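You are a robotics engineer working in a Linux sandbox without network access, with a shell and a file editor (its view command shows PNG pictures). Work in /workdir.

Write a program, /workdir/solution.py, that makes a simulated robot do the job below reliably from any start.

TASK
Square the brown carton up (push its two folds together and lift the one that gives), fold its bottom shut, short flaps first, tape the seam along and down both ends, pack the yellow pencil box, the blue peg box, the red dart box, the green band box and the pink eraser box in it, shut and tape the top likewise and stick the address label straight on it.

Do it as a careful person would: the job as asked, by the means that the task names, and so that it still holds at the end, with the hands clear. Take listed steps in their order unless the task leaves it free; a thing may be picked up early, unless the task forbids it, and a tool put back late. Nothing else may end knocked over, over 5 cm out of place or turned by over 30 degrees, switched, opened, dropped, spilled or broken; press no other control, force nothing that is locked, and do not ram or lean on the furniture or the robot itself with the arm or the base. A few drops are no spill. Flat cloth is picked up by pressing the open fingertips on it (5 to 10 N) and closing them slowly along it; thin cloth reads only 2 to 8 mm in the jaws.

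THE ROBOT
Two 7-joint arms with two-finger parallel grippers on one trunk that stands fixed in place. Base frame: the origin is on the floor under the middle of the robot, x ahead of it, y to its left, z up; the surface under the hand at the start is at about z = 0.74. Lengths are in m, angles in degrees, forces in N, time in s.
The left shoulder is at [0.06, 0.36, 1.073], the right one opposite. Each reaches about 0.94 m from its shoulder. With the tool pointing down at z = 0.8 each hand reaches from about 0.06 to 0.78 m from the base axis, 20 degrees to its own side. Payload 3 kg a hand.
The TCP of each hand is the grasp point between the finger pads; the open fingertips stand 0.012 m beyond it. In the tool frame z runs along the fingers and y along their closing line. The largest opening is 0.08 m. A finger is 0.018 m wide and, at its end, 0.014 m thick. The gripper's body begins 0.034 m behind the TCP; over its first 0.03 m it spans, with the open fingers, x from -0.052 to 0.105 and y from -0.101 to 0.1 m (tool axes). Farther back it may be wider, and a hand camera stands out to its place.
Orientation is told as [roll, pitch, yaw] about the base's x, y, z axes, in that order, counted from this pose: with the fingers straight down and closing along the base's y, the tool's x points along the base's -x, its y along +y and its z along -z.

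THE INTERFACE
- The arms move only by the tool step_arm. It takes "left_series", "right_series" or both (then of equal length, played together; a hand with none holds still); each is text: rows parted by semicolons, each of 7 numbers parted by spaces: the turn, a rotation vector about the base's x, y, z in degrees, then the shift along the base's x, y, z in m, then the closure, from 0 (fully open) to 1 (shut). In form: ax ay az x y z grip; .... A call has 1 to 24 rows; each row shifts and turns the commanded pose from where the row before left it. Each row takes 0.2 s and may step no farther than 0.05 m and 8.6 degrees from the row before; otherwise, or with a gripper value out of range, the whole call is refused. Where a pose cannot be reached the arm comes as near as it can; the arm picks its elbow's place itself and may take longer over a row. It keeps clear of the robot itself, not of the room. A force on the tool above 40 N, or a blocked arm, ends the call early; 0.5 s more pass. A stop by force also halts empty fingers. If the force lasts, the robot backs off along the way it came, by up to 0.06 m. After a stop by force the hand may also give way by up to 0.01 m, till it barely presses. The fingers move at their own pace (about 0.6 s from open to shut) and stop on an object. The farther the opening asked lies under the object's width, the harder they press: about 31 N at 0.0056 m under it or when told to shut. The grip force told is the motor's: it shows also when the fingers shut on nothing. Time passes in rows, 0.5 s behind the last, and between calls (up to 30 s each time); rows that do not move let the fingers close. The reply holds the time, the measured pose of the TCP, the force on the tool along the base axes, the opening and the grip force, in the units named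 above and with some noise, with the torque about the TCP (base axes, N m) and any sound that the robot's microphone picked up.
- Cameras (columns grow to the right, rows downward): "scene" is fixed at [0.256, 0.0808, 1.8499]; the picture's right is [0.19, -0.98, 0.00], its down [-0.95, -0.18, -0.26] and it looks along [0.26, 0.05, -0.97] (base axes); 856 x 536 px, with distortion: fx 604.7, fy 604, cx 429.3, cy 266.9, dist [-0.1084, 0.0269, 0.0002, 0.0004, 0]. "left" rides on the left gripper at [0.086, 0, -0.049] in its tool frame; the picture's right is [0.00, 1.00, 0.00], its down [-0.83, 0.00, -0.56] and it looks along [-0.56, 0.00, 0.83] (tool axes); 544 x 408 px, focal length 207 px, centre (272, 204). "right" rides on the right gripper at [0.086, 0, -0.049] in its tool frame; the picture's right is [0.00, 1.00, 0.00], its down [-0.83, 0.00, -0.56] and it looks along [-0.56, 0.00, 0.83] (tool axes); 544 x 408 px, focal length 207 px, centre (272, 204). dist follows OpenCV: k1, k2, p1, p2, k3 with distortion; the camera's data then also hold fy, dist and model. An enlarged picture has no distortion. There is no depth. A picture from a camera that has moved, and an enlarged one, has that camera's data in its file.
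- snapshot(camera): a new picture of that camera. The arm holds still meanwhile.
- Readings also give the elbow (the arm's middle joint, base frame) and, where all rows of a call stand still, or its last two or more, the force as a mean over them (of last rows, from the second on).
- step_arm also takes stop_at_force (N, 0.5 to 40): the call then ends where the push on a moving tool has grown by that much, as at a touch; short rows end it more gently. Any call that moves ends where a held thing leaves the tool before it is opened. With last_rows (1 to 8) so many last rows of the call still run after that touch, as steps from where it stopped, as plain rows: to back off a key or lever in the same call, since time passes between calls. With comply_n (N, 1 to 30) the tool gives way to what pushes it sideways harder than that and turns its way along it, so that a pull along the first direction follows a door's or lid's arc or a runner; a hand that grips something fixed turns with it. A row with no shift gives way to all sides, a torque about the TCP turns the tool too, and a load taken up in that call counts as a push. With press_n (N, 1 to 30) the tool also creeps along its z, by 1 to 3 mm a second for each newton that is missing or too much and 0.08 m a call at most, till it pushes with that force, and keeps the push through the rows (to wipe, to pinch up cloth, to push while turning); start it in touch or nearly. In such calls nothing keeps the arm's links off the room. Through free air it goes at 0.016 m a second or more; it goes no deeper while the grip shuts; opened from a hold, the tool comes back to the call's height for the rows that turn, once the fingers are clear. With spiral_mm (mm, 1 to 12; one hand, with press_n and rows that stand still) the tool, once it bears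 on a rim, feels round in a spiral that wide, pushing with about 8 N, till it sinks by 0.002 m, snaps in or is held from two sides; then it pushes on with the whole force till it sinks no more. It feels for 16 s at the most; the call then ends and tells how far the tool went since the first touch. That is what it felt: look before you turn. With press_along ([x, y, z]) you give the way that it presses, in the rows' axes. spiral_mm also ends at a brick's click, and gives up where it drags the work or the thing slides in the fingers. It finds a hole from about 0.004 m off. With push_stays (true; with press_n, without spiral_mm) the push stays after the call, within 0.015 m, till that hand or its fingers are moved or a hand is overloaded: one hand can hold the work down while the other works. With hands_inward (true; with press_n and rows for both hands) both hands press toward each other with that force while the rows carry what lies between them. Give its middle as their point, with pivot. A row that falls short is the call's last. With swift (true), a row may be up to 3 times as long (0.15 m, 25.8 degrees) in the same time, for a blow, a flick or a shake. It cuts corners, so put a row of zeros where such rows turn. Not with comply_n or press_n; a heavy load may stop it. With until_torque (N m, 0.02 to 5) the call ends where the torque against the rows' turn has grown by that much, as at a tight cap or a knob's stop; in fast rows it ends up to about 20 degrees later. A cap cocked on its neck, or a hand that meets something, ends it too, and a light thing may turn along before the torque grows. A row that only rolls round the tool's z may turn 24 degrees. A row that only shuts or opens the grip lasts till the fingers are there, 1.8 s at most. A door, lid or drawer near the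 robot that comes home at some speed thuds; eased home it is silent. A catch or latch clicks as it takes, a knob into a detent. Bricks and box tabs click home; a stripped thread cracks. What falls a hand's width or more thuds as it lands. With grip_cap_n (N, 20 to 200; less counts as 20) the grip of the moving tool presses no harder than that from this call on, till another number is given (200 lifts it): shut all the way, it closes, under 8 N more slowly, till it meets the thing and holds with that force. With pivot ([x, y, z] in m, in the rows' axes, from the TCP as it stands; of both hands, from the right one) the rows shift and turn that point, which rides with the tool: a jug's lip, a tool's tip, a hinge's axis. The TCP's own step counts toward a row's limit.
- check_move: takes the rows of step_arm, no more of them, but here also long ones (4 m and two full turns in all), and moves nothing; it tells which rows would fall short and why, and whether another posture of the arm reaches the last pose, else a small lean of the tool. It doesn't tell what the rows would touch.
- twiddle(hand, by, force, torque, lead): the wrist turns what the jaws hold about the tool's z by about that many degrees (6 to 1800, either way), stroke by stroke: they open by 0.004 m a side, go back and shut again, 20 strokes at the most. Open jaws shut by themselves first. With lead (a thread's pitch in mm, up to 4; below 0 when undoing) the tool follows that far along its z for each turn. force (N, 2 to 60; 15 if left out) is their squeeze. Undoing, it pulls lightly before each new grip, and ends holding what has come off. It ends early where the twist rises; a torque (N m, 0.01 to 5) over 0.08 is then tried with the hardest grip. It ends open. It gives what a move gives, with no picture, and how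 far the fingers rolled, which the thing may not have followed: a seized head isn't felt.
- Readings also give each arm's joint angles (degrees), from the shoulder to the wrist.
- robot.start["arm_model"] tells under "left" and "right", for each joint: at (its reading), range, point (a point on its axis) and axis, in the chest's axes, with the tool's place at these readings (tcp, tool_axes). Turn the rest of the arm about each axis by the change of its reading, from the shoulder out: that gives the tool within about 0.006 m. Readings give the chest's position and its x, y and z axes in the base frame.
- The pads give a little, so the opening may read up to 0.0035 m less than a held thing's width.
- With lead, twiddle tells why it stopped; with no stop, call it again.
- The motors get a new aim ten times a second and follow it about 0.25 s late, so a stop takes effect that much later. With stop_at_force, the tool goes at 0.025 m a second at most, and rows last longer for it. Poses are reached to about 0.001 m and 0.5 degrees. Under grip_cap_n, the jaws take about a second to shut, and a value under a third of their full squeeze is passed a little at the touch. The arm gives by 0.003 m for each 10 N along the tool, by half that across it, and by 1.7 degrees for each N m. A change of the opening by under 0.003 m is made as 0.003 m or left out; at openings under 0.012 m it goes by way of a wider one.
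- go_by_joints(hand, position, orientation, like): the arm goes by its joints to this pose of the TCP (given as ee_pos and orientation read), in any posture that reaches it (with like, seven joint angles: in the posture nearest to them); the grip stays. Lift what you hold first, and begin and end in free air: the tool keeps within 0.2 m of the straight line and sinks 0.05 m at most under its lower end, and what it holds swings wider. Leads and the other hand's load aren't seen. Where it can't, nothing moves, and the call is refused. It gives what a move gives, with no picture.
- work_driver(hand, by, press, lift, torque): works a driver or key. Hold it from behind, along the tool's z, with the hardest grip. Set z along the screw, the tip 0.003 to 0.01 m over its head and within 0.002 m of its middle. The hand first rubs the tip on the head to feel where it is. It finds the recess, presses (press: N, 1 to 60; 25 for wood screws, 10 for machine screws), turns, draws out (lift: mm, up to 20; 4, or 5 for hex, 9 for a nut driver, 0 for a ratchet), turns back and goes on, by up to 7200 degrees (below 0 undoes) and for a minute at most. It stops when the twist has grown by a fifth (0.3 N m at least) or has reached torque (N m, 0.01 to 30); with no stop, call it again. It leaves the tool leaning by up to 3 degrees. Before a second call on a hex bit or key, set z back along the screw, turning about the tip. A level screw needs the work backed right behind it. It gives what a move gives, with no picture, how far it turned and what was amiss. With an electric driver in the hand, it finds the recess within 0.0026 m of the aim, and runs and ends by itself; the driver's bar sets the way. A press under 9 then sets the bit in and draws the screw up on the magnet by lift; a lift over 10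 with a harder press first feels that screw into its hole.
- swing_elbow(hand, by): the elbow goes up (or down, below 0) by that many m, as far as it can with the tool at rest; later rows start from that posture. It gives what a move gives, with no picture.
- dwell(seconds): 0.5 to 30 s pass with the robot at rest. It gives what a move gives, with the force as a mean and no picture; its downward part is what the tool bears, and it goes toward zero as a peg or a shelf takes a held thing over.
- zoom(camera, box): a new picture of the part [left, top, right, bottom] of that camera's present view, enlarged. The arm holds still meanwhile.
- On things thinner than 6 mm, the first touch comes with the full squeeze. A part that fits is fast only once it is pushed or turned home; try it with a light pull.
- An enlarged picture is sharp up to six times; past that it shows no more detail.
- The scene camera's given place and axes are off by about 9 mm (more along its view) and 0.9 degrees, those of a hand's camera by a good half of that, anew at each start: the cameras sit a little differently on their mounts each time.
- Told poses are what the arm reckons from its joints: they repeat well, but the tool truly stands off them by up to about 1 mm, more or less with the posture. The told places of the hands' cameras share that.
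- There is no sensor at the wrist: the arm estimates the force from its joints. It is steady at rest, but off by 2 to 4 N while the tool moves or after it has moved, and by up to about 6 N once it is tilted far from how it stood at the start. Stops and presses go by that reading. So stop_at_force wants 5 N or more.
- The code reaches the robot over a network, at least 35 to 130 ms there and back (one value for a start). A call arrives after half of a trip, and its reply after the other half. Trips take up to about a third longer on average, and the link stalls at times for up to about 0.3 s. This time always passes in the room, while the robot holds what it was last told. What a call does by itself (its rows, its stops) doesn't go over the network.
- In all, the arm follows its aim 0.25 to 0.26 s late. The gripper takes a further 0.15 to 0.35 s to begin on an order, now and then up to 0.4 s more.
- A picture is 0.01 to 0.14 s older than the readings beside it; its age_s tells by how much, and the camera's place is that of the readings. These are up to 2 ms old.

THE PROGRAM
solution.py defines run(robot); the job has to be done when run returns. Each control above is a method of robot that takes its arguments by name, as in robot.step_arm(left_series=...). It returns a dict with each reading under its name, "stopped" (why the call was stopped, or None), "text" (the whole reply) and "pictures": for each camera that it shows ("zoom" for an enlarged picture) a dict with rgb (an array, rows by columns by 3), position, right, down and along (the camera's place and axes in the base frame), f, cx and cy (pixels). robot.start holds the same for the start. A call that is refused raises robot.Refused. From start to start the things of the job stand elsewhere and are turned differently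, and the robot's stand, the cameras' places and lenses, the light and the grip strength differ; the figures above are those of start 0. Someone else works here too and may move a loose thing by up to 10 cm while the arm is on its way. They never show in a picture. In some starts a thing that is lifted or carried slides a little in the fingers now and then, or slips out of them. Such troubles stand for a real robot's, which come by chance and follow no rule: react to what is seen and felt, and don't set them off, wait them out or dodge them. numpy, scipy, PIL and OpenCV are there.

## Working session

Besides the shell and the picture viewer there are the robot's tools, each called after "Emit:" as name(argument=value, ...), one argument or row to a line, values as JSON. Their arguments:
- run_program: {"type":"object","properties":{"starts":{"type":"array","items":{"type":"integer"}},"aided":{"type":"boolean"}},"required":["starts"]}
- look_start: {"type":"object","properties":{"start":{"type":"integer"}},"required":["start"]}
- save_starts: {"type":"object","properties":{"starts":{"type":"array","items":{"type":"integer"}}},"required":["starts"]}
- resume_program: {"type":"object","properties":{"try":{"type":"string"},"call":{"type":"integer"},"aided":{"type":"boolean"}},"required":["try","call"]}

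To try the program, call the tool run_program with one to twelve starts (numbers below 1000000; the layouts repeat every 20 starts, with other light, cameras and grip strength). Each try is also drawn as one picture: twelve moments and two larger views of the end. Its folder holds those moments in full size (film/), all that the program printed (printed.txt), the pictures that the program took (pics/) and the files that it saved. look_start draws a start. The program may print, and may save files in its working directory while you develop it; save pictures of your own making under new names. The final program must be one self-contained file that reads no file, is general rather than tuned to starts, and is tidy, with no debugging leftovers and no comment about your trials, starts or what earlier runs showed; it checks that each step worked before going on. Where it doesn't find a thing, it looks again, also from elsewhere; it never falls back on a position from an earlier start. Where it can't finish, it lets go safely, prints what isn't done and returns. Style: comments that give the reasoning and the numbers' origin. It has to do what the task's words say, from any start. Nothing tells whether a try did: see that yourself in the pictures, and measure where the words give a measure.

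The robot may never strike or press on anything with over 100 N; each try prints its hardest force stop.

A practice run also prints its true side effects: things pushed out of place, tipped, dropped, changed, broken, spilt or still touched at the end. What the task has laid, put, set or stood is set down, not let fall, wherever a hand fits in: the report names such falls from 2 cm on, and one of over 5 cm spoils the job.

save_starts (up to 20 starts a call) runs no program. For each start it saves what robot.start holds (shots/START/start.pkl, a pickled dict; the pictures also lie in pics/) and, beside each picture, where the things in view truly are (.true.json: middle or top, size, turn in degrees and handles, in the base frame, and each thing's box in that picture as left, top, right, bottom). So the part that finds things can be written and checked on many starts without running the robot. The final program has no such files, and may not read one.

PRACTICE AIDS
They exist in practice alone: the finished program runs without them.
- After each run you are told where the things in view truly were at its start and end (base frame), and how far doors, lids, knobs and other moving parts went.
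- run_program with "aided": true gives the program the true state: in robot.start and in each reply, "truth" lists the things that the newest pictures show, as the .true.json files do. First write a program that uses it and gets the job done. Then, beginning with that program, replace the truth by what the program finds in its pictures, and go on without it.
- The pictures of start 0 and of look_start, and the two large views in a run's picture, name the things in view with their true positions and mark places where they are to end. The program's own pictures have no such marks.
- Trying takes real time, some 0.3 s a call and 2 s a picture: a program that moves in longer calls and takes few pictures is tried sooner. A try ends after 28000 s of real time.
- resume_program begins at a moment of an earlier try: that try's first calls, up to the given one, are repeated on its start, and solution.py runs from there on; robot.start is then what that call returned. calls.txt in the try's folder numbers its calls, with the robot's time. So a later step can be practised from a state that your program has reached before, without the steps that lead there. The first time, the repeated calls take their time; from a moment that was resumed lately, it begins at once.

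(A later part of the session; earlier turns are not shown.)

```bash
cd /workdir; sed -n 341,664p dev/job.py
```

```text
        """
        nose = roller + axes @ vec(-0.012, 0, GUN_MIDDLE - TABLE)
        turns = [rot(axes[:, 1], a) for a in np.linspace(0, np.degrees(np.arccos(np.clip(self.strength / 25, 0.7, 1))), 5)]
        poses = [self.holding(nose + Q @ (roller - nose), Q @ axes) for Q in turns]
        return poses + [raised(poses[-1], 0.15)]

    def take_gun(self):
        arm = self.right
        for _ in range(6):
            self.line(arm, (*arm.pose, closure(0.056)))
            grip, ahead = self.search(arm, "tape gun", self.eyes.gun, 0.45, 0.27)
            self.gun_in_hand, aside = GUN_IN_HAND, np.cross(Z, ahead)
            lying = (grip - ahead * GUN_GRIP[0] - aside * GUN_GRIP[1], tool_axes(-Z, -ahead))
            pose = self.holding(*lying)
            self.reach(arm, [raised(pose, 0.08)] + self.tipped(*lying))
            shift = next((d for d in np.arange(0, 0.04, 0.005) if self.off_feeder(raised(pose, aside * d)) > 0.006), 0.04)
            if shift:
                # The hand's body would land on the label feeder: draw the gun aside by the top of its handle.
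                print("   gun shift", shift)  # DEV
                self.line(arm, raised(pose, 0.02), step=0.01)
                self.jaws(arm, 0)
                self.shift(arm, aside * shift, step=0.01)
                self.jaws(arm, 0.056)
                self.shift(arm, Z * 0.06)
                self.seen["tape gun"] = grip + aside * shift
                continue
            self.line(arm, pose, step=0.01)
            self.jaws(arm, 0)
            self.show(f"gun {arm.squeeze}", arm)  # DEV
            self.handle_at_grasp = self.eyes.handle(self.eyes.look(arm))
            if abs(arm.width - GUN_HANDLE) < 0.004 and self.handle_at_grasp:
                self.gun_home, self.strength = self.gun_home or lying, arm.squeeze
                arm.carry([(*(GUN_IN_HAND[0] + GUN_IN_HAND[1] @ vec(-a, b, 0)), r) for a, b, r in GUN_BALLS])
                self.line(arm, self.tipped(*lying)[1:], step=0.015, turn=4)
                return
            self.jaws(arm, 0.056)
            self.shift(arm, Z * 0.1)
        raise Failed("the fingers do not get hold of the tape gun")

    def sight_gun(self):
        """See how the gun has moved in the fingers since they shut on it; tell whether it can be used so."""
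        handle = self.eyes.handle(self.eyes.look(self.right))
        if handle is None:
            return False
        Q = handle[1] @ self.handle_at_grasp[1].T
        # Where the spot that was between the pads is now; the picture tells that to about 0.003 m.
        slide = handle[0] - Q @ self.handle_at_grasp[0]
        print("   in hand", f3(slide * 1e3), f3(turn_between(np.eye(3), Q)))  # DEV
        slide[np.abs(slide) < vec(0.004, 1, 0.001)] = 0
        self.gun_in_hand = (slide + Q @ GUN_IN_HAND[0], Q @ GUN_IN_HAND[1])
        return np.linalg.norm(slide) < 0.008 and np.linalg.norm(turn_between(np.eye(3), Q)) < 8

    def return_gun(self):
        """Lay it back where it lay when it was first lifted."""
        arm, way = self.right, self.tipped(*self.gun_home)[::-1]
        self.reach(arm, way + [raised(way[-1], 0.09)])
        self.line(arm, way[1:], step=0.015, turn=4)
        self.show("laid", arm)  # DEV
        arm.carry()
        self.jaws(arm, 0.056)
        self.seen["tape gun"], self.gun_home = arm.pose[0], None
        self.shift(arm, Z * 0.09)

    def tape(self):
        """Roll one strip up the far end, along the seam and down the near end, and cut it there."""
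        left, right = self.left, self.right
        carton = self.see_carton(right, unit(self.carton.n - 0.6 * self.carton.s), 45)
        top, s, n = carton.top, carton.s, carton.n

        def gun(slope, along, up):
            """The roller's axis along and up from the top's middle; slope 90 is upright, 0 level, handle to the robot."""
            return self.holding(top + s * along + Z * up - n * 0.001, tool_axes(-n, s * cos(slope) + Z * sin(slope)))

        def roll(*states, step=0.008):
            """Tell whether tape was heard to come off the roll, as it does every 0.025 m."""
            self.sounds.clear()
            self.line(right, [gun(*state) for state in states], step=step, turn=5)
            self.wait()
            heard = list(self.sounds); self.show(f3(np.array(states[-1]) * (1, 1e3, 1e3)) + f' M {right.moment @ n:.2f}', right); self.sounds = heard  # DEV
            return "rip" in self.sounds

        # The legs end just above half the wall's height, where those of the two strips would meet.
        leg = -0.039
        for _ in range(4):
            try:
                self.take_gun()
                self.reach(right, [gun(96, -0.126, 0.1), gun(96, -0.126, leg), gun(100, -0.1035, 0.013), gun(100, 0, 0.013)])
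                if self.sight_gun():
                    break
                self.return_gun()
            except Lost as lost:
                print("!!", lost)  # DEV
                self.seen["tape gun"] = vec(*right.pose[0][:2], GUN_MIDDLE)
        else:
            raise Failed("the tape gun does not stay put in the fingers")
        for wanted in (5.5, 7):
            roll((96, -0.126, leg), step=0.03)
            free_force, free_moment = right.force, right.moment
            # The tape takes hold from about 4 N on. Over the gun's length the moment tells that more
            # surely than the force does; gun, wrist and carton give by 0.002 m for each newton, or
            # by more where that moment pries weak jaws apart.
            for along in np.arange(-0.109, -0.096, 0.003):
                if roll((96, along, leg), step=0.004) or (right.moment - free_moment) @ n > -GUN_GRIP[0] * wanted:
                    break
            if roll((96, along + 0.002, leg), (96, along + 0.002, -0.004)):
                break
            roll((96, -0.126, -0.004))
        else:
            raise Failed("the tape does not take hold on the far end")
        # Round each edge without bearing on it, or the roller would hang there.
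        roll((96, -0.114, 0.004), (99, -0.11, 0.015), (100, -0.1035, 0.018), (100, -0.088, 0.018), (100, -0.088, 0.013))
        for _ in range(4):  # upright, the gun gives by only 0.0003 m for each newton
            push = ((right.force - free_force) @ Z + (right.measured[0] - right.pose[0]) @ Z / 0.0003) / 2
            if 5 < push < 11:
                break
            top = top + Z * np.clip(0.0003 * (push - 8), -0.002, 0.003)
            roll((100, -0.088, 0.013))
        if not roll((100, 0, 0.013)):
            raise Failed("the gun lays no tape on the seam")
        # Half a strip keeps the flaps down, so the left hand can change to the taped half.
        R = tool_axes(0.31 * s + 0.42 * n - 0.85 * Z, -s - n)
        hold = (top - s * 0.07 - n * 0.025 - Z * 0.005 - lowest_tip(R), R)
        ahead = right.follow(right.joints, [right.pose, gun(55, 0.06, 0.012), gun(22, 0.112, leg), gun(50, 0.116, leg)])
        self.line(left, [raised(left.pose, Z * 0.03 + s * 0.02), raised(left.pose, Z * 0.06 + s * 0.02 - n * 0.08)])
        self.reach(left, [raised(hold, Z * 0.06 - n * 0.13), raised(hold, 0.035), hold], ahead[6::3])
        roll((72, 0.03, 0.013), (55, 0.06, 0.012))
        self.line(left, raised(hold, 0.035))
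        self.line(left, hold, step=0.01)
        self.sight_gun()
        roll((40, 0.08, 0.012), (25, 0.1, 0.013))
        roll((22, 0.111, 0.011), (22, 0.118, 0.003), (22, 0.118, -0.012))
        roll((22, 0.112, -0.014), step=0.004)
        end = leg + 0.003  # the gun sags a little when it is held level
        roll((22, 0.112, end))
        # Tipped forward by 46 degrees or more, the gun meets the wall with its blade first.
        roll((22, 0.118, end), (48, 0.117, end))
        for slope, along in ((48, 0.115), (50, 0.114), (52, 0.113), (54, 0.112), (56, 0.111)):
            if "snap" in self.sounds:
                break
            roll((slope, along, end))
        roll((50, 0.14, end), (60, 0.14, 0.07), step=0.02)
        self.line(left, [raised(hold, 0.04), raised(hold, Z * 0.07 - n * 0.14)])
        self.line(right, raised(gun(80, 0.1, 0.1), n * 0.1))
        self.return_gun()
        self.check_tape()

    def check_tape(self):
        arm = self.left
        carton = self.see_carton(arm)
        for k in (1, -1):
            self.view(arm, carton.top + carton.s * k * 0.09, unit(k * carton.s - (0.5 if k > 0 else 1.2) * carton.n), 45, 0.2, 0.25)
        self.look(carton.centre, .45)  # DEV
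        if carton.flaps[0, 2:].min() < 80:
            raise Failed("the tape does not hold the flaps down")

    # -------- turning over and packing

    def turn_over(self):
        """Both hands lay the carton on its far end; then it is stood up by a flap of its open end."""
        carton = self.carton
        s, n = carton.s, carton.n
        goal = Carton(self.work_x + 0.04, WORK_Y - 0.01, 0, 0, True, carton.flaps[::-1])
        moves = tumble((carton.centre, carton.axes, carton.corners()),
                       (goal.centre, goal.axes * vec(-1, 1, -1)), 0.02, 13)

        def grasp(arm, push):
            # Fingertips hold on a wall only when they point at it nearly level.
            R = rot(n, 32) @ tool_axes(-arm.sign * n * cos(8) - Z * sin(8), Z)
            # So high up and so near the end that rises, the hand's body passes over the gun and the boxes.
            side = carton.centre + s * 0.055 + Z * 0.018 + arm.sign * n * (SHORT / 2 + CARD - push)
            return side - R @ TIP_EDGE, R, 0.3

        for arm in self.arms:
            self.reach(arm, [raised(grasp(arm, -0.04), 0.1)] + [move(grasp(arm, 0)) for move in moves[::4]]
                       + [raised(moves[-1](grasp(arm, -0.04)), 0.1)])
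        self.rows({arm: grasp(arm, -0.025) for arm in self.arms})
        self.rows({arm: grasp(arm, 0.007) for arm in self.arms}, step=0.008)
        self.show("press")  # DEV
        self.rows({arm: [move(grasp(arm, 0.007)) for move in moves[1:]] for arm in self.arms}, step=0.02)
        self.show("turned")  # DEV
        self.rows({arm: moves[-1](grasp(arm, -0.025)) for arm in self.arms}, step=0.01)
        self.rows({arm: raised(moves[-1](grasp(arm, -0.04)), 0.1) for arm in self.arms})
        self.keep(goal)
        self.park(self.right)
        self.see_carton(self.left, -X, 50)
        self.stand_up(float(np.clip(self.leaflet - 0.22, 0.44, self.work_x)))

    def reach_box(self, middle, along, size):
        """Go over a box for the plainest grasp that keeps the hand off the wall: (pose, width, twist, shift, lean).

        Beside the wall the hand must be twisted against the box, or take it near its end; at full
        stretch it must lean.
        """
        options = []
        for quarter in range(4):
            way, width = rot(Z, 90 * quarter) @ along, size[1 - quarter % 2]
            for twist, shift, lean in grid((0, 12, -12, 24, -24, 36, -36), (0, 0.02, -0.02), (0, 20)):
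                if width / cos(twist) + 0.018 * abs(sin(twist) / cos(twist)) < 0.068 and abs(shift) < size[0] / 3.5:
                    camera = rot(Z, twist) @ way
                    R = leaning(-camera if camera[0] > 0 else camera, lean, camera)
                    # The fingertips stay over the tray's rim, or they would drag the tray as they shut.
                    z = max(middle[2] + size[2] / 2 - 0.006, TRAY_RIM + 0.0015 - lowest_tip(R)[2])
                    cost = abs(twist) / 30 + abs(shift) * 15 + lean / 40 + 0.3 * (quarter % 2) + 0.1 * camera @ (X - Y)
                    options.append((cost, (vec(*middle[:2], z) + way * shift, R), width, twist, shift, lean))
        for _, pose, *rest in sorted(options, key=lambda option: option[0]):
            hand, way = pose[0] + LINK_BALLS[-1][:, :3] @ pose[1].T, [raised(pose, 0.08), pose, raised(pose, 0.2)]
            if (hand[:, 1] + LINK_BALLS[-1][:, 3]).max() < self.wall - 0.006 and \
                    self.choose(self.left, way)[1].max(initial=0) > 0.2:
                try:
                    self.reach(self.left, way)
                except NoWay:
                    continue
                return pose, *rest
        raise Failed("the box lies where the hand cannot take it")

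    def pack(self, name):
        """The hand is wider than the carton, so each box is let go as deep in it as the fingers go."""
        arm, place = self.left, BOXES[name][1]
        for _ in range(4):
            self.line(arm, (*arm.pose, OPEN))
            middle, along, size = self.search(arm, name, lambda view: self.eyes.box(view, name), 0.25, 0.22, 70)
            pose, width, twist, shift, lean = self.reach_box(middle, along, size)
            print("  ", twist, shift, lean)  # DEV
            self.line(arm, (*raised(pose, 0.04), closure(width + 0.026 + abs(twist) / 2000)))
            self.line(arm, pose, step=0.01)
            self.jaws(arm, 0)
            self.show(name, arm)  # DEV
            if arm.width < width - 0.006:
                self.jaws(arm, 0.08)
                self.shift(arm, Z * 0.1)
                continue
            carton = self.carton
            turn = np.degrees(np.arctan2(*(carton.axes.T @ vec(*pose[1][:2, 0], 0))[:2])) + 180
            drop = (carton.centre + carton.s * place - carton.n * shift + Z * (0.086 + 0.0012 * lean), rot(Z, turn) @ pose[1])
            arm.carry([(x - shift, 0, 0.01, 0.028) for x in (-0.03, 0, 0.03)])
            try:
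                self.shift(arm, Z * 0.2, step=0.03)
                self.reach(arm, [raised(drop, 0.09), drop])
                self.eyes.look(arm)  # DEV
                self.line(arm, drop, step=0.015)
            except Lost as lost:
                print("!!", lost, name, arm.pose[0])  # DEV
                self.seen[name] = vec(*arm.pose[0][:2], middle[2])
                continue
            arm.carry()
            self.jaws(arm, arm.width + 0.008)
            self.show("let go", arm)  # DEV
            self.shift(arm, Z * 0.08)
            self.see_carton(arm)
            return
        raise Failed(f"the {name} does not get into the carton")

    # -------- the label

    def label(self):
        left, right = self.left, self.right
        carton = self.see_carton(left)
        self.park(left)
        self.line(right, (*right.pose, closure(0.04)))
        middle, ahead = self.search(right, "address label", self.eyes.label, 0.25, 0.22)

        # The fingers slant down by 40 degrees or more, else the hand would meet the table. Close to the
        # shoulder they must slant more, and come from the side.
        for pitch, side in ((40, 15), (46, 25), (52, 35)):
            def pinching(way):
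                return tool_axes(way * cos(pitch) - Z * sin(pitch), np.cross(Z, way)) @ rot(Y, side)

            R = pinching(ahead)
            pinch = (middle - ahead * (LABEL_LENGTH / 2 - 0.014) + Z * 0.001 - R @ TIP, R)
            peeled = raised(pinch, Z * 0.14 + ahead * 0.028)
            way = [raised(pinch, -R @ Z * 0.04), pinch, peeled]
            if self.choose(right, way)[1].max(initial=0) > 0.45:
                break
        print("  ", pitch, side)  # DEV
        self.reach(right, way)
        self.line(right, pinch, step=0.012)
        self.jaws(right, 0)
        self.show("label", right)  # DEV
        self.line(right, peeled, step=0.01)
        self.eyes.look(right, right.pose[0] + R @ Z * .05, .2)  # DEV
        top, s, n = carton.top, carton.s, carton.n
        R = pinching(-s)
        place = top + n * 0.026
        far = place - s * LABEL_LENGTH / 2
        arc = [(far + 0.098 * (s * cos(a) + Z * sin(a)) - R @ TIP, R) for a in (50, 42, 34, 26, 18, 12, 8.5)]
        away = [raised(arc[-1], Z * 0.005 + s * 0.024), raised(arc[-1], Z * 0.03 + s * 0.04 + n * 0.04),
                raised(arc[-1], Z * 0.12 + n * 0.16)]
        right.carry([(0, 0, z, 0.04) for z in (0.04, 0.08)])
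        self.reach(right, [raised(arc[0], 0.05)] + arc + away)
        right.carry()
        self.line(right, arc, step=0.012)
        Q = leaning(-s, 28, -s - n)

        def dab(along, across, up):
            return place + s * along + n * across + Z * up - lowest_tip(Q), Q, SHUT

        self.jaws(left, 0)
        self.reach(left, [dab(-0.048, -0.02, 0.06), dab(-0.048, -0.02, 0)])
        self.line(left, dab(-0.048, -0.02, 0.01))
        self.line(left, dab(-0.048, -0.02, -0.003), step=0.005)
        self.show("pinned")  # DEV
        self.line(right, (*raised(right.pose, 0.005), closure(0.012)))
        self.wait()
        self.line(right, away[0], step=0.003)
        self.line(right, away[1:])
        self.line(left, dab(-0.048, -0.02, 0.012), step=0.01)
        for along in (-0.015, 0.015, 0.044):
            self.line(left, [dab(along, 0, 0.016), dab(along, 0, -0.003), dab(along, 0, -0.003), dab(along, 0, 0.014)], step=0.008)
        self.shift(left, Z * 0.08)
        self.see_carton(left)
        self.eyes.label(self.eyes.look(left, place, 0.25))

    def steps(self):
        return [("look round", self.survey),
                ("square the carton", self.square),
                ("stand it bottom up", lambda: self.stand_up(self.work_x)),
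                ("fold the bottom shut", self.fold_shut),
                ("tape the bottom", self.tape),
                ("turn the carton over", self.turn_over),
                *[("pack the " + name, lambda name=name: self.pack(name)) for name in BOXES],
                ("fold the top shut", self.fold_shut),
                ("tape the top", self.tape),
                ("stick the label on", self.label),
                ("take the hands clear", lambda: [self.park(arm) for arm in self.arms])]
```

```bash
cd /workdir; cat dev/vision.py dev/stub.py dev/devlib.py dev/mk.sh dev/off.py
```

```text
# ---------------------------------------------------------------- seeing

CAMERA_PLACE = vec(0.086, 0, -0.049)  # in tool axes, as told
CAMERA_AXES = np.c_[Y, vec(-0.827, 0, -0.562), vec(-0.562, 0, 0.827)]  # right, down, along
PICTURE, FOCAL = vec(544, 408), 207.0


class View:
    """A hand camera's picture. mount, shared by all its views, holds the true less the told place and turn."""

    def __init__(self, arm, picture, mount):
        self.arm, self.tool, self.mount = arm.name, arm.measured, mount
        self.rgb = picture["rgb"].astype(np.float32)
        self.f, self.middle = picture["f"], vec(picture["cx"], picture["cy"])
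        self.told = (np.array(picture["position"]), np.c_[picture["right"], picture["down"], picture["along"]])

    def camera(self, mount=None):
        mount = self.mount if mount is None else mount
        R = self.tool[1]
        return self.told[0] + R @ mount[:3], Rotation.from_rotvec(R @ mount[3:]).as_matrix() @ self.told[1]

    def pixels(self, points, mount=None):
        place, axes = self.camera(mount)
        d = (points - place) @ axes
        return self.middle + self.f * d[..., :2] / np.maximum(d[..., 2:], 1e-3)

    def rays(self, pixels, mount=None):
        d = (pixels - self.middle) / self.f
        return np.concatenate([d, np.ones_like(d[..., :1])], -1) @ self.camera(mount)[1].T

    def on_level(self, pixels, z, mount=None):
        """Where the rays through pixels meet the height z."""
        place, rays = self.camera(mount)[0], self.rays(pixels, mount)
        return place + rays * ((z - place[2]) / np.minimum(rays[..., 2:], -1e-3))


def hues(rgb):
    """Logarithms of red over green and of green over blue, which shade leaves alone."""
    r, g, b = np.moveaxis(np.log(rgb + 4), -1, 0)
    return r - g, g - b


def robust_line(x, y, tolerance):
    """Slope and offset of the line that most points lie on, and their share."""
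    i, j = np.random.default_rng(0).integers(len(x), size=(2, 200))
    slopes = (y[i] - y[j]) / (x[i] - x[j] + 1e-9)
    near = np.abs(y - y[i, None] - slopes[:, None] * (x - x[i, None])) < tolerance
    best = near[near.sum(1).argmax()]
    return np.polyfit(x[best], y[best], 1), best.mean()


class Eyes:
    """Finds things in the hand cameras' pictures. Each finder gives None where it is not sure."""

    def __init__(self, robot):
        self.robot = robot
        self.mounts = {"left": np.zeros(6), "right": np.zeros(6)}

    def look(self, arm, point=None, size=None):
        """The whole picture, or an enlarged part that is size wide at point."""
        if point is None:
            picture = self.robot.snapshot(camera=arm.name)["pictures"][arm.name]
        else:
            d = ((point - arm.measured[0]) @ arm.measured[1] - CAMERA_PLACE) @ CAMERA_AXES
            half = PICTURE / 2 * min(1, FOCAL * size / d[2] / PICTURE[0])
            middle = np.clip(PICTURE / 2 + FOCAL * d[:2] / d[2], half, PICTURE - half)
            box = np.r_[middle - half, middle + half].round().astype(int).tolist()
            picture = self.robot.zoom(camera=arm.name, box=box)["pictures"]["zoom"]
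        return View(arm, picture, self.mounts[arm.name])

    def handle(self, view):
        """The held gun's handle in tool axes: its front end, and axes with x toward its tail.

        It runs up the middle of the picture, and its width in each row tells how near it is.
        """
        warm, yellow = hues(cv2.GaussianBlur(view.rgb, (0, 0), 1.5))
        red = cv2.morphologyEx((warm - 0.8 * np.abs(yellow) > 0.12).astype(np.uint8), cv2.MORPH_CLOSE, np.ones((1, 25)))
        rows = np.arange(4, 300, 2)  # farther down it lies in the hand's shade
        if red[rows].any(1).mean() < 0.6:
            return None
        column = int(np.median(np.nonzero(red[200:300, 222:322])[1])) + 222
        edges = []
        for k in (-1, 1):
            line, share = robust_line(rows, column + k * (red[rows, column::k].argmin(1) - 0.5), 1.5)
            if share < 0.5:
                return None
            edges.append(np.c_[np.polyval(line, rows), rows])
        if (edges[1] - edges[0])[:, 0].min() < 40:
            return None
        P, R = view.tool
        place = (view.camera()[0] - P) @ R
        left, right = (view.rays(edge) @ R for edge in edges)
        spine = place + (left + right) / 2 * (GUN_HANDLE / (right - left)[:, 1:2])
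        slope, height = np.polyfit(spine[:, 0], spine[:, 2], 1)
        height -= 0.01  # its rounded back stands so far over its widest part
        # Its end is grey, the roll behind it brown.
        rows = np.arange(320, 392)
        columns = np.polyval(np.polyfit(edges[0][:, 1], (edges[0] + edges[1])[:, 0] / 2, 1), rows).round().astype(int)
        tone = np.mean([yellow[rows, np.clip(columns + d, 0, 543)] for d in range(-12, 13)], 0)
        row = 3 + (tone[6:] - tone[:-6]).argmax()
        ray = view.rays(vec(columns[row], rows[row])) @ R
        end = place + ray * (height + slope * place[0] - place[2]) / (ray[2] - slope * ray[0])
        return end * vec(1, 0, 1), rot(Y, -np.degrees(np.arctan(slope)))


# ---- truth-based eyes (development only)
import pickle
WALLS=[([0.42, 0.548], 0.69), ([0.511, 0.321], 0.548), ([0.821, 0.501], 0.698), ([0.618, 0.349], 0.645), ([0.47, 0.457], 0.65), ([0.495, 0.38], 0.545), ([0.559, 0.437], 0.555), ([0.485, 0.352], 0.605), ([0.41, 0.441], 0.547), ([0.563, 0.292], 0.55), ([0.606, 0.3], 0.592), ([0.645, 0.355], 0.548), ([0.53, 0.258], 0.54), ([0.638, 0.315], 0.548), ([0.45, 0.35], 0.55), ([0.495, 0.463], 0.592), ([0.582, 0.435], 0.586), ([0.476, 0.444], 0.54), ([0.343, 0.403], 0.52), ([0.64, 0.357], 0.64)]
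class Tap:
    """keeps the last picture reply"""
    def __init__(s,robot): s.robot=robot
    def snapshot(s,**k): s.last=s.robot.snapshot(**k); return s.last
    def zoom(s,**k): s.last=s.robot.zoom(**k); return s.last
RealEyes=Eyes
class TrueEyes(RealEyes):
    def __init__(s,robot):
        super().__init__(Tap(robot)); s.n=0; s.known={t['name'].replace('brown carton ',''):t for t in robot.start.get('truth',[])}
    def look(s,arm,point=None,size=None):
        v=super().look(arm,point,size); r=s.robot.last; pic=r['pictures'].get('zoom') or r['pictures'][arm.name]; v.T={t['name'].replace('brown carton ',''):t for t in r.get('truth',[])}; s.known.update(v.T)
        s.n+=1; v.rec=dict(pic=pic,arm=arm.name,pose=arm.measured,truth=v.T,step=getattr(s.job,'now',''),joints={a.name:a.joints for a in s.job.arms},widths={a.name:a.width for a in s.job.arms},poses={a.name:a.measured for a in s.job.arms},mount=v.mount.copy()); v.n=s.n; s.save(v); return v
    def handle(s,v): o=super().handle(v); s.save(v,kind='handle',answer=o); return o
    def save(s,v,**k): v.rec.update(k); pickle.dump(v.rec,open(f'view{v.n:03d}.pkl','wb'))
    def calibrate(s,views): pass
    def bounds(s,views):
        K=s.known; t=K['grey stock tray']; c=np.array(t['centre']); P=c+grid((-.5,.5),(-.5,.5),(0,))*vec(*t['size'])@rot(Z,t['yaw']).T
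        l=K.get('carton leaflet',dict(centre=[s._flat(K)[0][0]+.3],yaw=-90)); foot=l['centre'][0]-.0965-abs(.2*sin(l['yaw']+90))*.5
        w=min(WALLS,key=lambda a:np.linalg.norm(np.array(a[0])-K['yellow pencil box']['centre'][:2]))[1]; print('  wall',w,'leaflet',foot); return w,foot
    def first_sight(s,views):
        K=s.known; o={k:np.array(K[k]['centre']) for k in list(BOXES)+['address label']}; o['tape gun']=s._gun(K)[0]; o['carton']=s._flat(K)[0]; a=heading(wrap(K['address label']['yaw']+90,180)); return o,(o['address label']+a*FEEDER_SETBACK,a)
    def free_lane(s,seen,middle):
        t=s.known['grey stock tray']; P=np.array(t['centre'])+grid((-.5,.5),(-.5,.5),(0,))*vec(*t['size'])@rot(Z,t['yaw']).T
        lo=seen['tape gun'][1]+.095+.17; hi=P[:,1].min()-.17; return max((lo+hi)/2+.005,min(hi-.035,.05))
    def _flat(s,T):
        if 'brown carton' in T: t=T['brown carton']; e=-heading(t['yaw']); c=np.array(t['centre'])-e*.07
        elif 'back wall' in T: t=T['back wall']; e=unit(np.cross(Z,t['axis'])*vec(1,1,0)); e=e*np.sign(e[1]); c=np.array(t['centre'])+e*.07
        else: return None
        c[2]=.748; return c,e
    def flat(s,v): o=s._flat(v.T); s.save(v,kind='flat',answer=o); return o
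    def _gun(s,T):
        if 'red tape gun' not in T: return None
        t=T['red tape gun']; u=heading(t['yaw']); w=np.cross(Z,u); p=np.array(t['centre'])+u*(.138+GUN_GRIP[0])+w*(-.052+GUN_GRIP[1]); p[2]=GUN_MIDDLE; return p,u
    def gun(s,v): o=s._gun(v.T); s.save(v,kind='gun',answer=o); return o or (s.job.seen['tape gun'],s._gun(s.known)[1])
    def box(s,v,name):
        t=v.T.get(name); o=t and (np.array(t['centre']),heading(t['yaw']),t['size']); s.save(v,kind=name,answer=o); return o
    def label(s,v):
        t=v.T.get('address label'); o=t and (np.array(t['centre']),heading(wrap(t['yaw']+90,180))); s.save(v,kind='label',answer=o); print('   label',t and [t[k] for k in('centre','yaw','tilt','foot_top_z')]); return o
    def carton(s,v,guess):
        o=true_carton(v.T,guess); s.save(v,kind='carton',guess=vars(guess),answer=o and vars(o))
        if o: print(f'   carton ({o.x:.3f},{o.y:.3f}) d({(o.x-guess.x)*1e3:.0f},{(o.y-guess.y)*1e3:.0f}) yaw {o.yaw:.1f} skew {o.skew:.1f}',f3(o.flaps[0],0),f3(o.flaps[1],0) if np.abs(wrap(o.flaps[1],90)).max()>3 else '',f'res {o.res*1e3:.1f}' if o.res>.001 else '')
        return o
def true_carton(T,guess):
    obs=[]
    for k,t in T.items():
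        lng=k=='brown carton' or k.startswith(('front','back'))
        if k=='brown carton' or k.endswith(' wall'): obs.append((lng,0,np.array(t['centre']),t))
        elif k.endswith(' flap'): obs.append((lng,1,np.array(t['pivot']),t))
    if len(obs)<2: return None
    def pts(c,lng,flap):
        o=[]
        for side in((2,3) if lng else (0,1)):
            m,w,inn,_,cr=c.wall(side); m=m-inn*CARD/2
            o+=[(m+c.u*cr,0,side),(m-c.u*cr,1,side)] if flap else [(m,0,side)]
        return o
    def near(c,o): return min(pts(c,o[0],o[1]),key=lambda q:np.linalg.norm(q[0]-o[2]))
    def mk(x): return guess.but(x=x[0],y=x[1],yaw=x[2],skew=x[3])
    x0=vec(guess.x,guess.y,guess.yaw,guess.skew)
    def f(x):
        c=mk(x); r=[near(c,o)[0]-o[2] for o in obs]
        for o in obs:
            if o[1]: a=np.array(o[3]['axis']); w=c.s if o[0] else c.m; r.append((a*np.sign(a@w)-w)*.05)
        return np.r_[np.ravel(r),(x-x0)*vec(.001,.001,1e-5,1e-5)]
    x=min((least_squares(f,x0+d,x_scale=vec(.01,.01,5,5)) for d in grid((0,-.06,.06),(0,-.06,.06),(0,))@np.eye(3,4)),key=lambda r:r.cost) if np.abs(f(x0)).max()>.02 else least_squares(f,x0,x_scale=vec(.01,.01,5,5))
    c=mk(x.x); fl=c.flaps.copy()
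    for o in obs:
        if o[1]: q=near(c,o); fl[q[1],q[2]]=o[3]['now']
    c=c.but(flaps=fl); c.res=float(np.sqrt(np.mean([np.sum((near(c,o)[0]-o[2])**2) for o in obs])))
    if c.res>.008: print('   carton does not fit',c.res,{k:(t.get('centre'),t.get('now')) for k,t in T.items() if 'wall' in k or k=='brown carton'}); return None
    return c


# ---- development aids (left out of the final file)
np.set_printoptions(precision=4, suppress=True, linewidth=200)
A=vec; T0=TABLE
import builtins
LOG=[]
def print(*a,**k):
    if not LOG: LOG.append(open('log.txt','w') if not globals().get('DRY') else None)
    if LOG[0]: builtins.print(*a,**k,file=LOG[0]); LOG[0].flush()
    if not LOG[0] or str(a[0]).startswith(('ABORT','Not done','!!')): builtins.print(*a,**k)
def f3(v,n=1): return '('+','.join(f'{x:.{n}f}' for x in v)+')'
def _audit(s,lines):
    for arm,line in lines.items():
        path=arm.follow(arm.joints,[arm.pose]+line); r=s.room(arm,path,False).min(1)
        if len(lines)>1: r=r[:4]
        if r.min()<.0 and getattr(s,'warned',0)<6: s.warned=getattr(s,'warned',0)+1; print('  !audit',arm.name,'lim/wall/free/own/other',f3(r,2),f3(line[-1][0],3),f3(path[-1],0))
Mover.audit=_audit
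def _pn(s,arm,o,c,poses,against):
    if len(c)==0: print('  !plan',arm.name,'no IK',f3(poses[0][0],3))
    elif c.max()<.4:
        k=c.argmax(); P=arm.follow(o[k],poses); r=s.room(arm,P,False,against); print('  !plan',arm.name,sys._getframe(2).f_code.co_name,f3(r.min(1),2),f3(r.argmin(1)/max(1,len(P)-1),1),f3(o[k],0),'->',f3(P[r.min(0).argmin()],0))
import sys
Mover.plan_note=_pn
Mover.way_note=lambda s,arm,q: np.abs(q-arm.joints).max()>4 and print('  !way',arm.name,f3(q,0),f3(arm.joints,0))
def _show(s,tag='',*arms):
    print(f'[{tag}]'+''.join(f" |{a.name[0].upper()} {f3(a.measured[0]*1000,0)} e{f3((a.measured[0]-a.pose[0])*1000)} F{f3(a.force)} w{a.width*1000:.1f}" for a in arms or s.arms),*s.sounds); s.sounds.clear()
Mover.show=_show
def _look(s,p,w=0.5,c='scene'):
    if c=='scene':
        if not hasattr(s,'cam'): s.cam=s.robot.start.get('pictures',{}).get('scene') or s.robot.snapshot(camera='scene')['pictures']['scene']
        k=s.cam
    else:
        P,R=getattr(s,c).measured; k=dict(position=P+R@A(.086,0,-.049),right=R@Y,down=R@A(-.827,0,-.562),along=R@A(-.562,0,.827),f=206.9,cx=272,cy=204)
    d=np.asarray(p)-k['position']; z=d@k['along']; u=k['cx']+k['f']*(d@k['right'])/z; v=k['cy']+k['f']*(d@k['down'])/z; a=k['f']*w/2/z
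    W,H=(856,536) if c=='scene' else (544,408); a=min(a,W/2); b=a*H/W
    u=min(max(u,a),W-a); v=min(max(v,b),H-b)
    r=s.robot.zoom(camera=c,box=[int(max(0,u-a)),int(max(0,v-b)),int(min(W,u+a)),int(min(H,v+b))])
    s.truth={t['name'].replace('brown carton ',''):t for t in r.get('truth',[])}
    T=s.truth; print('   ',{k.replace(' flap','').replace('bottom','b').replace('top','t'):v['now'] for k,v in T.items() if 'now' in v and(abs(v['now'])>2.5 and abs(v['now']-90)>1.5)}, [T['brown carton'][k] for k in('centre','yaw','tilt')] if 'brown carton' in T else '')
    return r['pictures']['zoom']
Mover.look=_look
Mover.q=lambda s: print('   q',f3(s.left.joints,0),f3(s.right.joints,0))
def rectpose(b,z):
    T=b.truth
    if 'brown carton' in T: b.front=T['brown carton']
    f=np.array(b.front['centre']); s=heading(b.front['yaw']); s=-s if s[0]>0 else s; n=np.cross(Z,s); c=f+n*.07175; c[2]=z
    return c,s,n
def handR(side,n,tau,pitch=0): return rot(n,pitch)@tool_axes(-side*n*sin(tau)-Z*cos(tau),-side*n*cos(tau)+Z*sin(tau))
TIP=A(.009,0,.012)
def know8(j,c):
    j.wall,j.leaflet,j.work_x=.547,.6915,.478; j.feeder=(A(.548,-.485,.815),X)
    j.seen={'tape gun':A(.462,-.342,.768),'address label':A(.522,-.485,.815)}; j.keep(c)
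def gun_test(j,c):
    know8(j,c); j.left.pose=(j.left.pose[0]-Z*.0037,j.left.pose[1])
    j.right.load=np.array([(*rot(Y, -GUN_PITCH) @ vec(GUN_GRIP[0] - a, b - GUN_GRIP[1], 0), r) for a, b, r in GUN_BALLS])
    top,s,n=c.top,c.s,c.n; right=j.right
    def gun(slope, along, up):
        ahead = -s * cos(slope) - Z * sin(slope)
        grip = top + s * along + Z * up + ahead * GUN_GRIP[0] + np.cross(n, ahead) * GUN_GRIP[1] - n * 0.001
        return grip, tool_axes(-n, -ahead) @ rot(Y, GUN_PITCH)
    def go(*st,step=.008):
        j.line(right,gun(*st),step=step,turn=5); r=j.read(j.robot.dwell(seconds=.5))
        print(st,'e',f3(c.axes.T@(right.measured[0]-right.pose[0])*1e3),'rot',f3(c.axes.T@turn_between(right.pose[1],right.measured[1]),1),'F',f3(c.axes.T@right.force,0),'M',f3(c.axes.T@A(*r['right_moment']),2),*j.sounds); j.sounds.clear()
    return gun,go
def dump_state(j,t):
    d={k:v for k,v in vars(j).items() if k not in('robot','eyes','left','right','arms','carton','cam','truth')}
    return dict(t=t,job=d,carton=j.carton and vars(j.carton),arms=[(a.pose,a.grip,a.load) for a in j.arms],eyes={k:v for k,v in vars(j.eyes).items() if k not in('robot','job')})
def load_state(j,s):
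    vars(j).update(s['job']); vars(j.eyes).update(s['eyes'])
    if s['carton']: j.carton=Carton(**{k:s['carton'][k] for k in("x", "y", "yaw", "skew", "lying", "flaps")})
    for a,v in zip(j.arms,s['arms']): a.pose,a.grip,a.load=v
#!/bin/bash
# development build: stdin may override things (LAST, def setup(job) -> index of first step); STATE=run:step resumes from a saved state
cd /workdir; { cat dev/core.py dev/motion.py dev/things.py dev/vision.py dev/devlib.py dev/stub.py dev/job.py; echo; echo 'Eyes=TrueEyes; LAST=99
def setup(j): return 0'
if [ -n "$STATE" ]; then python3 dev/state.py $STATE; fi
cat -; cat <<'F'
def run(robot):
    j=Job(robot); j.eyes.job=j; k=setup(j)
    for i,(name,step) in enumerate(j.steps()):
        if i<k or i>LAST: continue
        j.now=name; t=robot.dwell(seconds=.5)['time']; print('##',i,name,f"t={t:.0f}")
        if not globals().get('DRY'): pickle.dump(dump_state(j,t),open(f'state{i}.pkl','wb'))
        try: step()
        except Failed as e: print('ABORT',e); j.show(); j.q(); j.look(A(.48,0,.85),.9); return
F
} > solution.py
# offline: the final code's namespace + saved views
import sys,json,types; sys.path.insert(0,'/workdir/dev')
from vis import *
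for _f in ('core','things','vision'): exec(compile(open(f'/workdir/dev/{_f}.py').read(),_f+'.py','exec'))
np.set_printoptions(precision=4, suppress=True, linewidth=200)
def f3(v,n=1): return '('+','.join(f'{x:.{n}f}' for x in v)+')'
def mkview(v,mount=None):
    w=View(types.SimpleNamespace(name=v['arm'],measured=v['pose']),v['pic'],np.zeros(6) if mount is None else mount); w.rec=v; return w
def pngview(f):
    p=json.load(open(f[:-3]+'json')); p['rgb']=cv2.imread(f)[...,::-1]; C=np.c_[p['right'],p['down'],p['along']]; R=C@CAMERA_AXES.T
    return mkview(dict(arm='right',pose=(np.array(p['position'])-R@CAMERA_PLACE,R),pic=p))
```

```bash
cd /workdir
grep -n "" runs/080_start11/log.txt | tail -32 | cut -c1-260; echo ------; tail -42 runs/080_start13/log.txt | cut -c1-260; echo -----; tail -12 runs/080_start18/log.txt | cut -c1-260
```

```text
48:[(96.0,-109.0,-39.0) M 0.68] |R (643,58,1035) e(1.0,0.0,0.4) F(5.5,-2.2,-3.6) w22.0
49:[(96.0,-106.0,-39.0) M 0.64] |R (640,58,1035) e(0.8,-0.3,0.0) F(6.1,-1.9,-2.9) w22.4
50:[(96.0,-103.0,-39.0) M 0.60] |R (637,58,1036) e(0.6,-0.0,0.6) F(5.6,-2.0,-3.6) w22.7
51:[(96.0,-100.0,-39.0) M 0.71] |R (634,59,1036) e(0.5,0.3,0.8) F(6.2,-1.8,-3.7) w23.1
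52:[(96.0,-97.0,-39.0) M 0.73] |R (631,59,1036) e(1.1,0.1,1.1) F(6.3,-2.9,-4.2) w23.4
53:[(96.0,-95.0,-4.0) M 0.66] |R (629,59,1070) e(0.6,0.5,0.5) F(4.3,-3.5,-4.3) w23.4 rip
54:[(100.0,-88.0,13.0) M -0.20] |R (633,60,1088) e(-0.2,1.0,4.6) F(2.6,-2.8,6.3) w22.0 rip
55:[(100.0,-88.0,13.0) M -0.13] |R (633,60,1088) e(-0.3,1.2,3.3) F(2.2,-2.9,4.4) w22.0
56:[(100.0,0.0,13.0) M -0.27] |R (544,64,1088) e(-0.5,0.9,3.2) F(2.7,-3.1,3.8) w22.0 rip rip
57:[(55.0,60.0,12.0) M 0.43] |R (349,74,1082) e(-0.7,0.5,1.5) F(1.4,-4.0,2.6) w22.0 rip rip rip
58:   in hand (-5.3,0.0,1.1) (0.0,1.4,0.0)
59:[(25.0,100.0,13.0) M 0.00] |R (233,78,1025) e(-0.7,0.4,-0.6) F(2.1,-2.6,-3.3) w22.0 rip
60:[(22.0,118.0,-12.0) M -0.34] |R (210,79,992) e(-0.6,0.2,-0.4) F(1.6,-3.8,-3.0) w22.0
61:[(22.0,112.0,-14.0) M -0.61] |R (214,79,990) e(-2.1,0.3,-0.1) F(-2.7,-2.1,-2.8) w22.0 rip
62:[(22.0,112.0,-36.0) M -0.26] |R (214,79,968) e(-1.9,0.3,-0.7) F(-1.5,-2.8,-3.9) w22.0 rip
63:[(48.0,117.0,-36.0) M -0.11] |R (269,76,1026) e(-0.9,-0.1,-0.1) F(-0.5,-2.9,-4.8) w22.0
64:[(48.0,115.0,-36.0) M -0.14] |R (271,76,1026) e(-0.8,0.7,0.0) F(-0.3,-2.6,-4.0) w22.0
65:[(50.0,114.0,-36.0) M -0.49] |R (277,76,1029) e(-1.7,0.0,-0.1) F(-0.4,-3.5,-3.5) w22.0 snap
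66:[(60.0,140.0,70.0) M -0.05] |R (280,76,1148) e(-1.7,0.4,-0.3) F(0.8,-2.9,-4.5) w22.0
67:[laid] |R (452,-313,769) e(-0.3,-0.4,-0.6) F(0.7,-1.1,-4.4) w22.0
68:   carton (0.482,0.064) d(0,-1) yaw -2.4 skew 0.5 (90,90,90,90)  
69:    {} [[0.485, 0.136, 0.856], 178.0, 90]
70:## 5 turn the carton over t=341
71:[press] |L (435,154,867) e(1.0,7.6,-0.1) F(0.6,16.8,0.8) w55.6 |R (427,-20,867) e(0.2,-6.8,-0.4) F(1.2,-20.4,5.6) w56.0
72:[turned] |L (544,127,896) e(1.6,7.8,-1.3) F(0.0,14.4,-1.0) w55.6 |R (543,-46,897) e(1.5,-6.6,-0.6) F(0.9,-16.4,1.6) w56.0
73:  !way left (62,23,-69,129,92,110,98) (58,20,-64,129,90,107,98)
74:   carton (0.531,0.040) d(1,0) yaw 0.4 skew -0.3 (0,0,0,1)  
75:[pinch] |L (424,-33,889) e(0.0,-0.5,0.1) F(-1.4,-1.4,-0.1) w0.0
76:ABORT the fingers missed the flap
77:[] |L (424,-33,889) e(0.0,-0.5,0.1) F(-1.4,-1.4,-0.1) w0.0 |R (450,-420,1080) e(0.0,-0.1,0.1) F(1.7,-0.3,-1.1) w56.0
78:   q (-7,30,65,138,-110,66,-42) (-11,-27,2,145,1,62,17)
79:    {} [[0.492, 0.118, 0.844], -67.0, 90]
------
   0.0 0.0 0.0
[green band box] |L (525,300,772) e(0.0,0.2,-0.5) F(-0.6,1.6,0.2) w45.1
!! what the left hand held has slipped out of it green band box [0.5242 0.3    0.868 ]
   0.0 0.0 0.0
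[green band box] |L (524,303,772) e(-0.3,-0.3,-0.2) F(-0.3,0.7,0.5) w45.1
[let go] |L (535,50,873) e(0.1,-0.1,-0.3) F(-0.1,0.6,1.4) w52.9
  !way left (45,-3,-11,127,-1,56,-59) (36,-3,-2,127,-0,56,-60)
   carton (0.492,0.053) d(0,0) yaw -3.1 skew -0.8 (1,1,1,1)  res 1.8
## 10 pack the pink eraser box t=513
  !way left (-18,-3,12,150,9,36,57) (-5,-3,-1,150,8,36,58)
   0.0 0.0 0.0
[pink eraser box] |L (482,391,765) e(0.0,0.1,-0.2) F(-0.5,1.5,0.4) w38.9
  !way left (32,-1,7,137,0,44,-55) (22,-1,16,137,0,44,-55)
[let go] |L (447,55,873) e(-0.1,-0.2,-0.2) F(0.9,1.8,1.4) w47.0
  !way left (46,-3,-12,127,-1,56,-59) (41,-3,-7,127,-1,56,-59)
   carton (0.492,0.053) d(-0,0) yaw -3.1 skew -0.7 (1,1,1,1)  res 1.8
## 11 fold the top shut t=538
[short] |L (530,65,826) e(-0.4,-0.6,3.1) F(-2.8,1.0,9.2) w0.0
  !way left (45,-3,-11,127,-1,56,-59) (32,-3,2,127,0,56,-60)
   carton (0.492,0.053) d(-0,0) yaw -3.0 skew -0.2 (1,55,1,1)  res 1.6
[short] |L (456,70,826) e(1.0,-0.5,3.7) F(-1.3,1.0,10.8) w0.0
   carton (0.492,0.054) d(1,1) yaw -3.3 skew -0.5 (55,55,1,1)  res 1.6
[held] |L (495,87,844) e(0.4,0.0,1.6) F(1.1,1.5,4.8) w69.7
  !way right (35,11,-9,128,63,39,-111) (30,11,-4,128,62,38,-110)
[36] |L (495,87,844) e(0.5,0.3,1.3) F(0.2,1.9,3.3) w69.9 |R (561,9,902) e(-0.1,-0.9,2.0) F(0.5,-3.0,5.1) w0.0
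[90] |R (563,40,853) e(0.2,-1.2,2.0) F(1.8,-0.1,5.2) w0.0
  !way left (52,-3,-18,127,-1,56,-59) (48,-3,-14,127,-1,56,-59)
   carton (0.491,0.056) d(-2,2) yaw -2.0 skew -0.8 (86,87,45,1)  res 1.7
[90] |L (417,62,852) e(0.8,-1.0,2.1) F(2.3,1.2,5.6) w0.0
  !way left (25,-3,8,127,1,56,-59) (30,-4,4,127,0,56,-59)
   carton (0.490,0.055) d(-0,-1) yaw -2.0 skew -0.8 (87,87,47,46)  res 1.3
[shut] |L (417,57,849) e(0.4,-0.9,4.1) F(-0.3,1.3,9.7) w0.0
## 12 tape the top t=610
   carton (0.491,0.056) d(0,0) yaw -1.8 skew -0.6 (90,90,90,90)  res 1.5
  !way right (-4,-4,11,139,2,50,5) (5,-4,1,139,1,50,6)
[gun 22.8] |R (526,-309,768) e(-0.3,0.0,0.2) F(0.4,0.5,0.9) w21.9
!! what the right hand held has slipped out of it
  !way right (34,0,-28,134,1,51,5) (27,0,-22,134,1,51,5)
ABORT the arm was stopped: stopped in row 8 (right hand): the force on the tool passed its limit at 64 N (the readings are from after the stop); the commanded pose is now the measured one
[] |L (418,56,852) e(1.5,-2.2,7.0) F(0.3,0.4,4.4) w0.0 |R (560,-313,807) e(0.0,0.0,0.0) F(-1.0,1.7,2.8) w56.2
   q (42,10,-4,148,-27,14,62) (5,22,0,132,2,32,11)
    {'back t': 87.7, 'front t': 87.5} [[0.493, 0.127, 0.788], -2.0, 90]
-----
   in hand (-13.2,0.0,-3.2) (0.0,0.3,0.0)
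  !way right (85,-76,-81,155,-68,84,65) (84,-70,-80,156,-66,80,64)
[laid] |R (391,-300,765) e(-0.3,0.2,1.5) F(-1.2,-2.5,2.3) w22.1
  !way right (82,-83,-84,160,-83,86,-28) (81,-78,-83,160,-81,81,-28)
  !way right (81,-79,-86,161,-86,80,-50) (81,-74,-86,161,-84,76,-51)
  !refused it found no way there; nothing moved [ 81. -74. -86. 161. -84.  76. -51.] [  80.  -83.  -96.  164. -101.   78. -117.]
  !refused it found no way there; nothing moved [ 81. -70. -88. 162. -86.  71. -67.] [  81.  -64.  -94.  164.  -94.   61. -115.]
  !refused it found no way there; nothing moved [ 81. -70. -88. 162. -86.  71. -67.] [  83.  -43.  -92.  164.  -86.   41. -115.]
ABORT the right arm finds no clear way to [ 0.39 -0.3   0.84]
[] |L (401,60,917) e(0.3,-1.2,3.9) F(-1.0,-1.2,10.2) w0.0 |R (395,-303,871) e(0.2,-0.2,0.2) F(-1.1,-0.1,0.9) w55.9
   q (33,-3,9,151,-19,24,59) (81,-70,-88,162,-86,71,-67)
    {} 
```

```bash
cd /workdir; cat dev/vis.py dev/pv.py dev/mont.py dev/lay.py; ls runs/080_start5 | head -30; du -sh runs; df -h /workdir | tail -1
```

```text
# offline helpers for the vision work
import sys,glob,pickle,cv2,numpy as np
sys.path.insert(0,'/workdir/dev')
from pv import *
def proj(pic,P):
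    d=np.asarray(P)-pic['position']; z=d@pic['along']; return np.stack([pic['cx']+pic['f']*(d@pic['right'])/z,pic['cy']+pic['f']*(d@pic['down'])/z],-1)
def top(pic,x,y,z,r,res=.0005):
    n=int(2*r/res); a=(np.arange(n)-n/2)*res; P=np.stack(np.broadcast_arrays(x-a[:,None],y-a[None,:],z),-1); uv=proj(pic,P).astype(np.float32)
    return cv2.remap(pic['rgb'],uv[...,0],uv[...,1],cv2.INTER_LINEAR)
# montage of saved views: pv.py RUN COLS WIDTH sel...   (sel: numbers, a:b, or text in step/kind)
import sys,glob,pickle,cv2,numpy as np,os
def load(run):
    d=glob.glob(f'/workdir/runs/{run}*')[0]; return [dict(pickle.load(open(f,'rb')),n=int(f[-7:-4]),run=os.path.basename(d)) for f in sorted(glob.glob(d+'/view*.pkl'))]
def sheet(ims,cols,W,out='/workdir/pics/m.png'):
    ims=[cv2.resize(i,(W,int(i.shape[0]*W/i.shape[1])),interpolation=cv2.INTER_AREA if W<i.shape[1] else cv2.INTER_CUBIC) for i in ims]; H=max(i.shape[0] for i in ims)
    M=np.zeros((H*-(-len(ims)//cols),W*cols,3),np.uint8)
    for k,i in enumerate(ims): M[k//cols*H:k//cols*H+i.shape[0],k%cols*W:k%cols*W+W]=i
    cv2.imwrite(out,M[...,::-1])
def tag(im,t): im=np.ascontiguousarray(im).copy(); cv2.putText(im,t,(4,18),0,.6,(0,0,0),3); cv2.putText(im,t,(4,18),0,.6,(255,255,0),1); return im
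if __name__=='__main__':
    V=load(sys.argv[1]); o=[]
    for s in sys.argv[4:] or [':']:
        if ':' in s: a,b=s.split(':'); o+=V[int(a) if a else None:int(b) if b else None]
        elif s.isdigit(): o+=[v for v in V if v['n']==int(s)]
        else: o+=[v for v in V if s in v['step'] or s in v.get('kind','')]
    sheet([tag(v['pic']['rgb'],f"{v['n']} {v['arm'][0]} {v.get('kind','')}") for v in o],int(sys.argv[2]),int(sys.argv[3]))
import sys,glob,os
from PIL import Image,ImageDraw
# usage: mont.py run(or 'last') cols width [indices or pattern]
run=sys.argv[1]
if run=='last': run=sorted(glob.glob('/workdir/runs/*'),key=os.path.getmtime)[-1]
elif not os.path.isdir(run): run=glob.glob(f'/workdir/runs/{run}*')[0]
cols=int(sys.argv[2]); W=int(sys.argv[3])
fs=[f for f in sorted(glob.glob(run+'/pics/*.png')) if not os.path.basename(f).startswith('000')]
sel=sys.argv[4:]
if sel:
    if sel[0]=='film': fs=sorted(glob.glob(run+'/film/*.png'))
    elif ':' in sel[0]:
        a,b=sel[0].split(':'); fs=fs[int(a) if a else None:int(b) if b else None]
    elif sel[0].isdigit(): fs=[f for f in fs if int(os.path.basename(f).split('_')[0]) in map(int,sel)]
    else: fs=[f for f in fs if sel[0] in f]
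ims=[Image.open(f).convert('RGB') for f in fs]
H=max(int(i.size[1]*W/i.size[0]) for i in ims)
rows=(len(ims)+cols-1)//cols
M=Image.new('RGB',(cols*W,rows*H))
for k,(f,i) in enumerate(zip(fs,ims)):
    i=i.resize((W,int(i.size[1]*W/i.size[0])),Image.LANCZOS); ImageDraw.Draw(i).text((3,3),os.path.basename(f)[:-4],fill=(255,255,0),stroke_width=1,stroke_fill=(0,0,0))
    M.paste(i,(k%cols*W,k//cols*H))
M.save('/workdir/pics/m.png'); print(run,len(ims),M.size)
import json,numpy as np
def truth(s):
    seen={}
    for c in ['scene','left','right']:
        for t in json.load(open(f'/workdir/shots/{s}/pics/000_{c}.true.json'))['things']: seen[t['name'].replace('brown carton ','')]=t
    return seen
calls.txt
film
film.png
log.txt
pics
printed.txt
solution.py
state0.pkl
state1.pkl
state10.pkl
state11.pkl
state12.pkl
state13.pkl
state14.pkl
state2.pkl
state3.pkl
state4.pkl
state5.pkl
state6.pkl
state7.pkl
state8.pkl
state9.pkl
view001.pkl
view002.pkl
view003.pkl
view004.pkl
view005.pkl
view006.pkl
view007.pkl
view008.pkl
1.3G	runs
/dev/vda        252G  2.8G   79G   4% /
```

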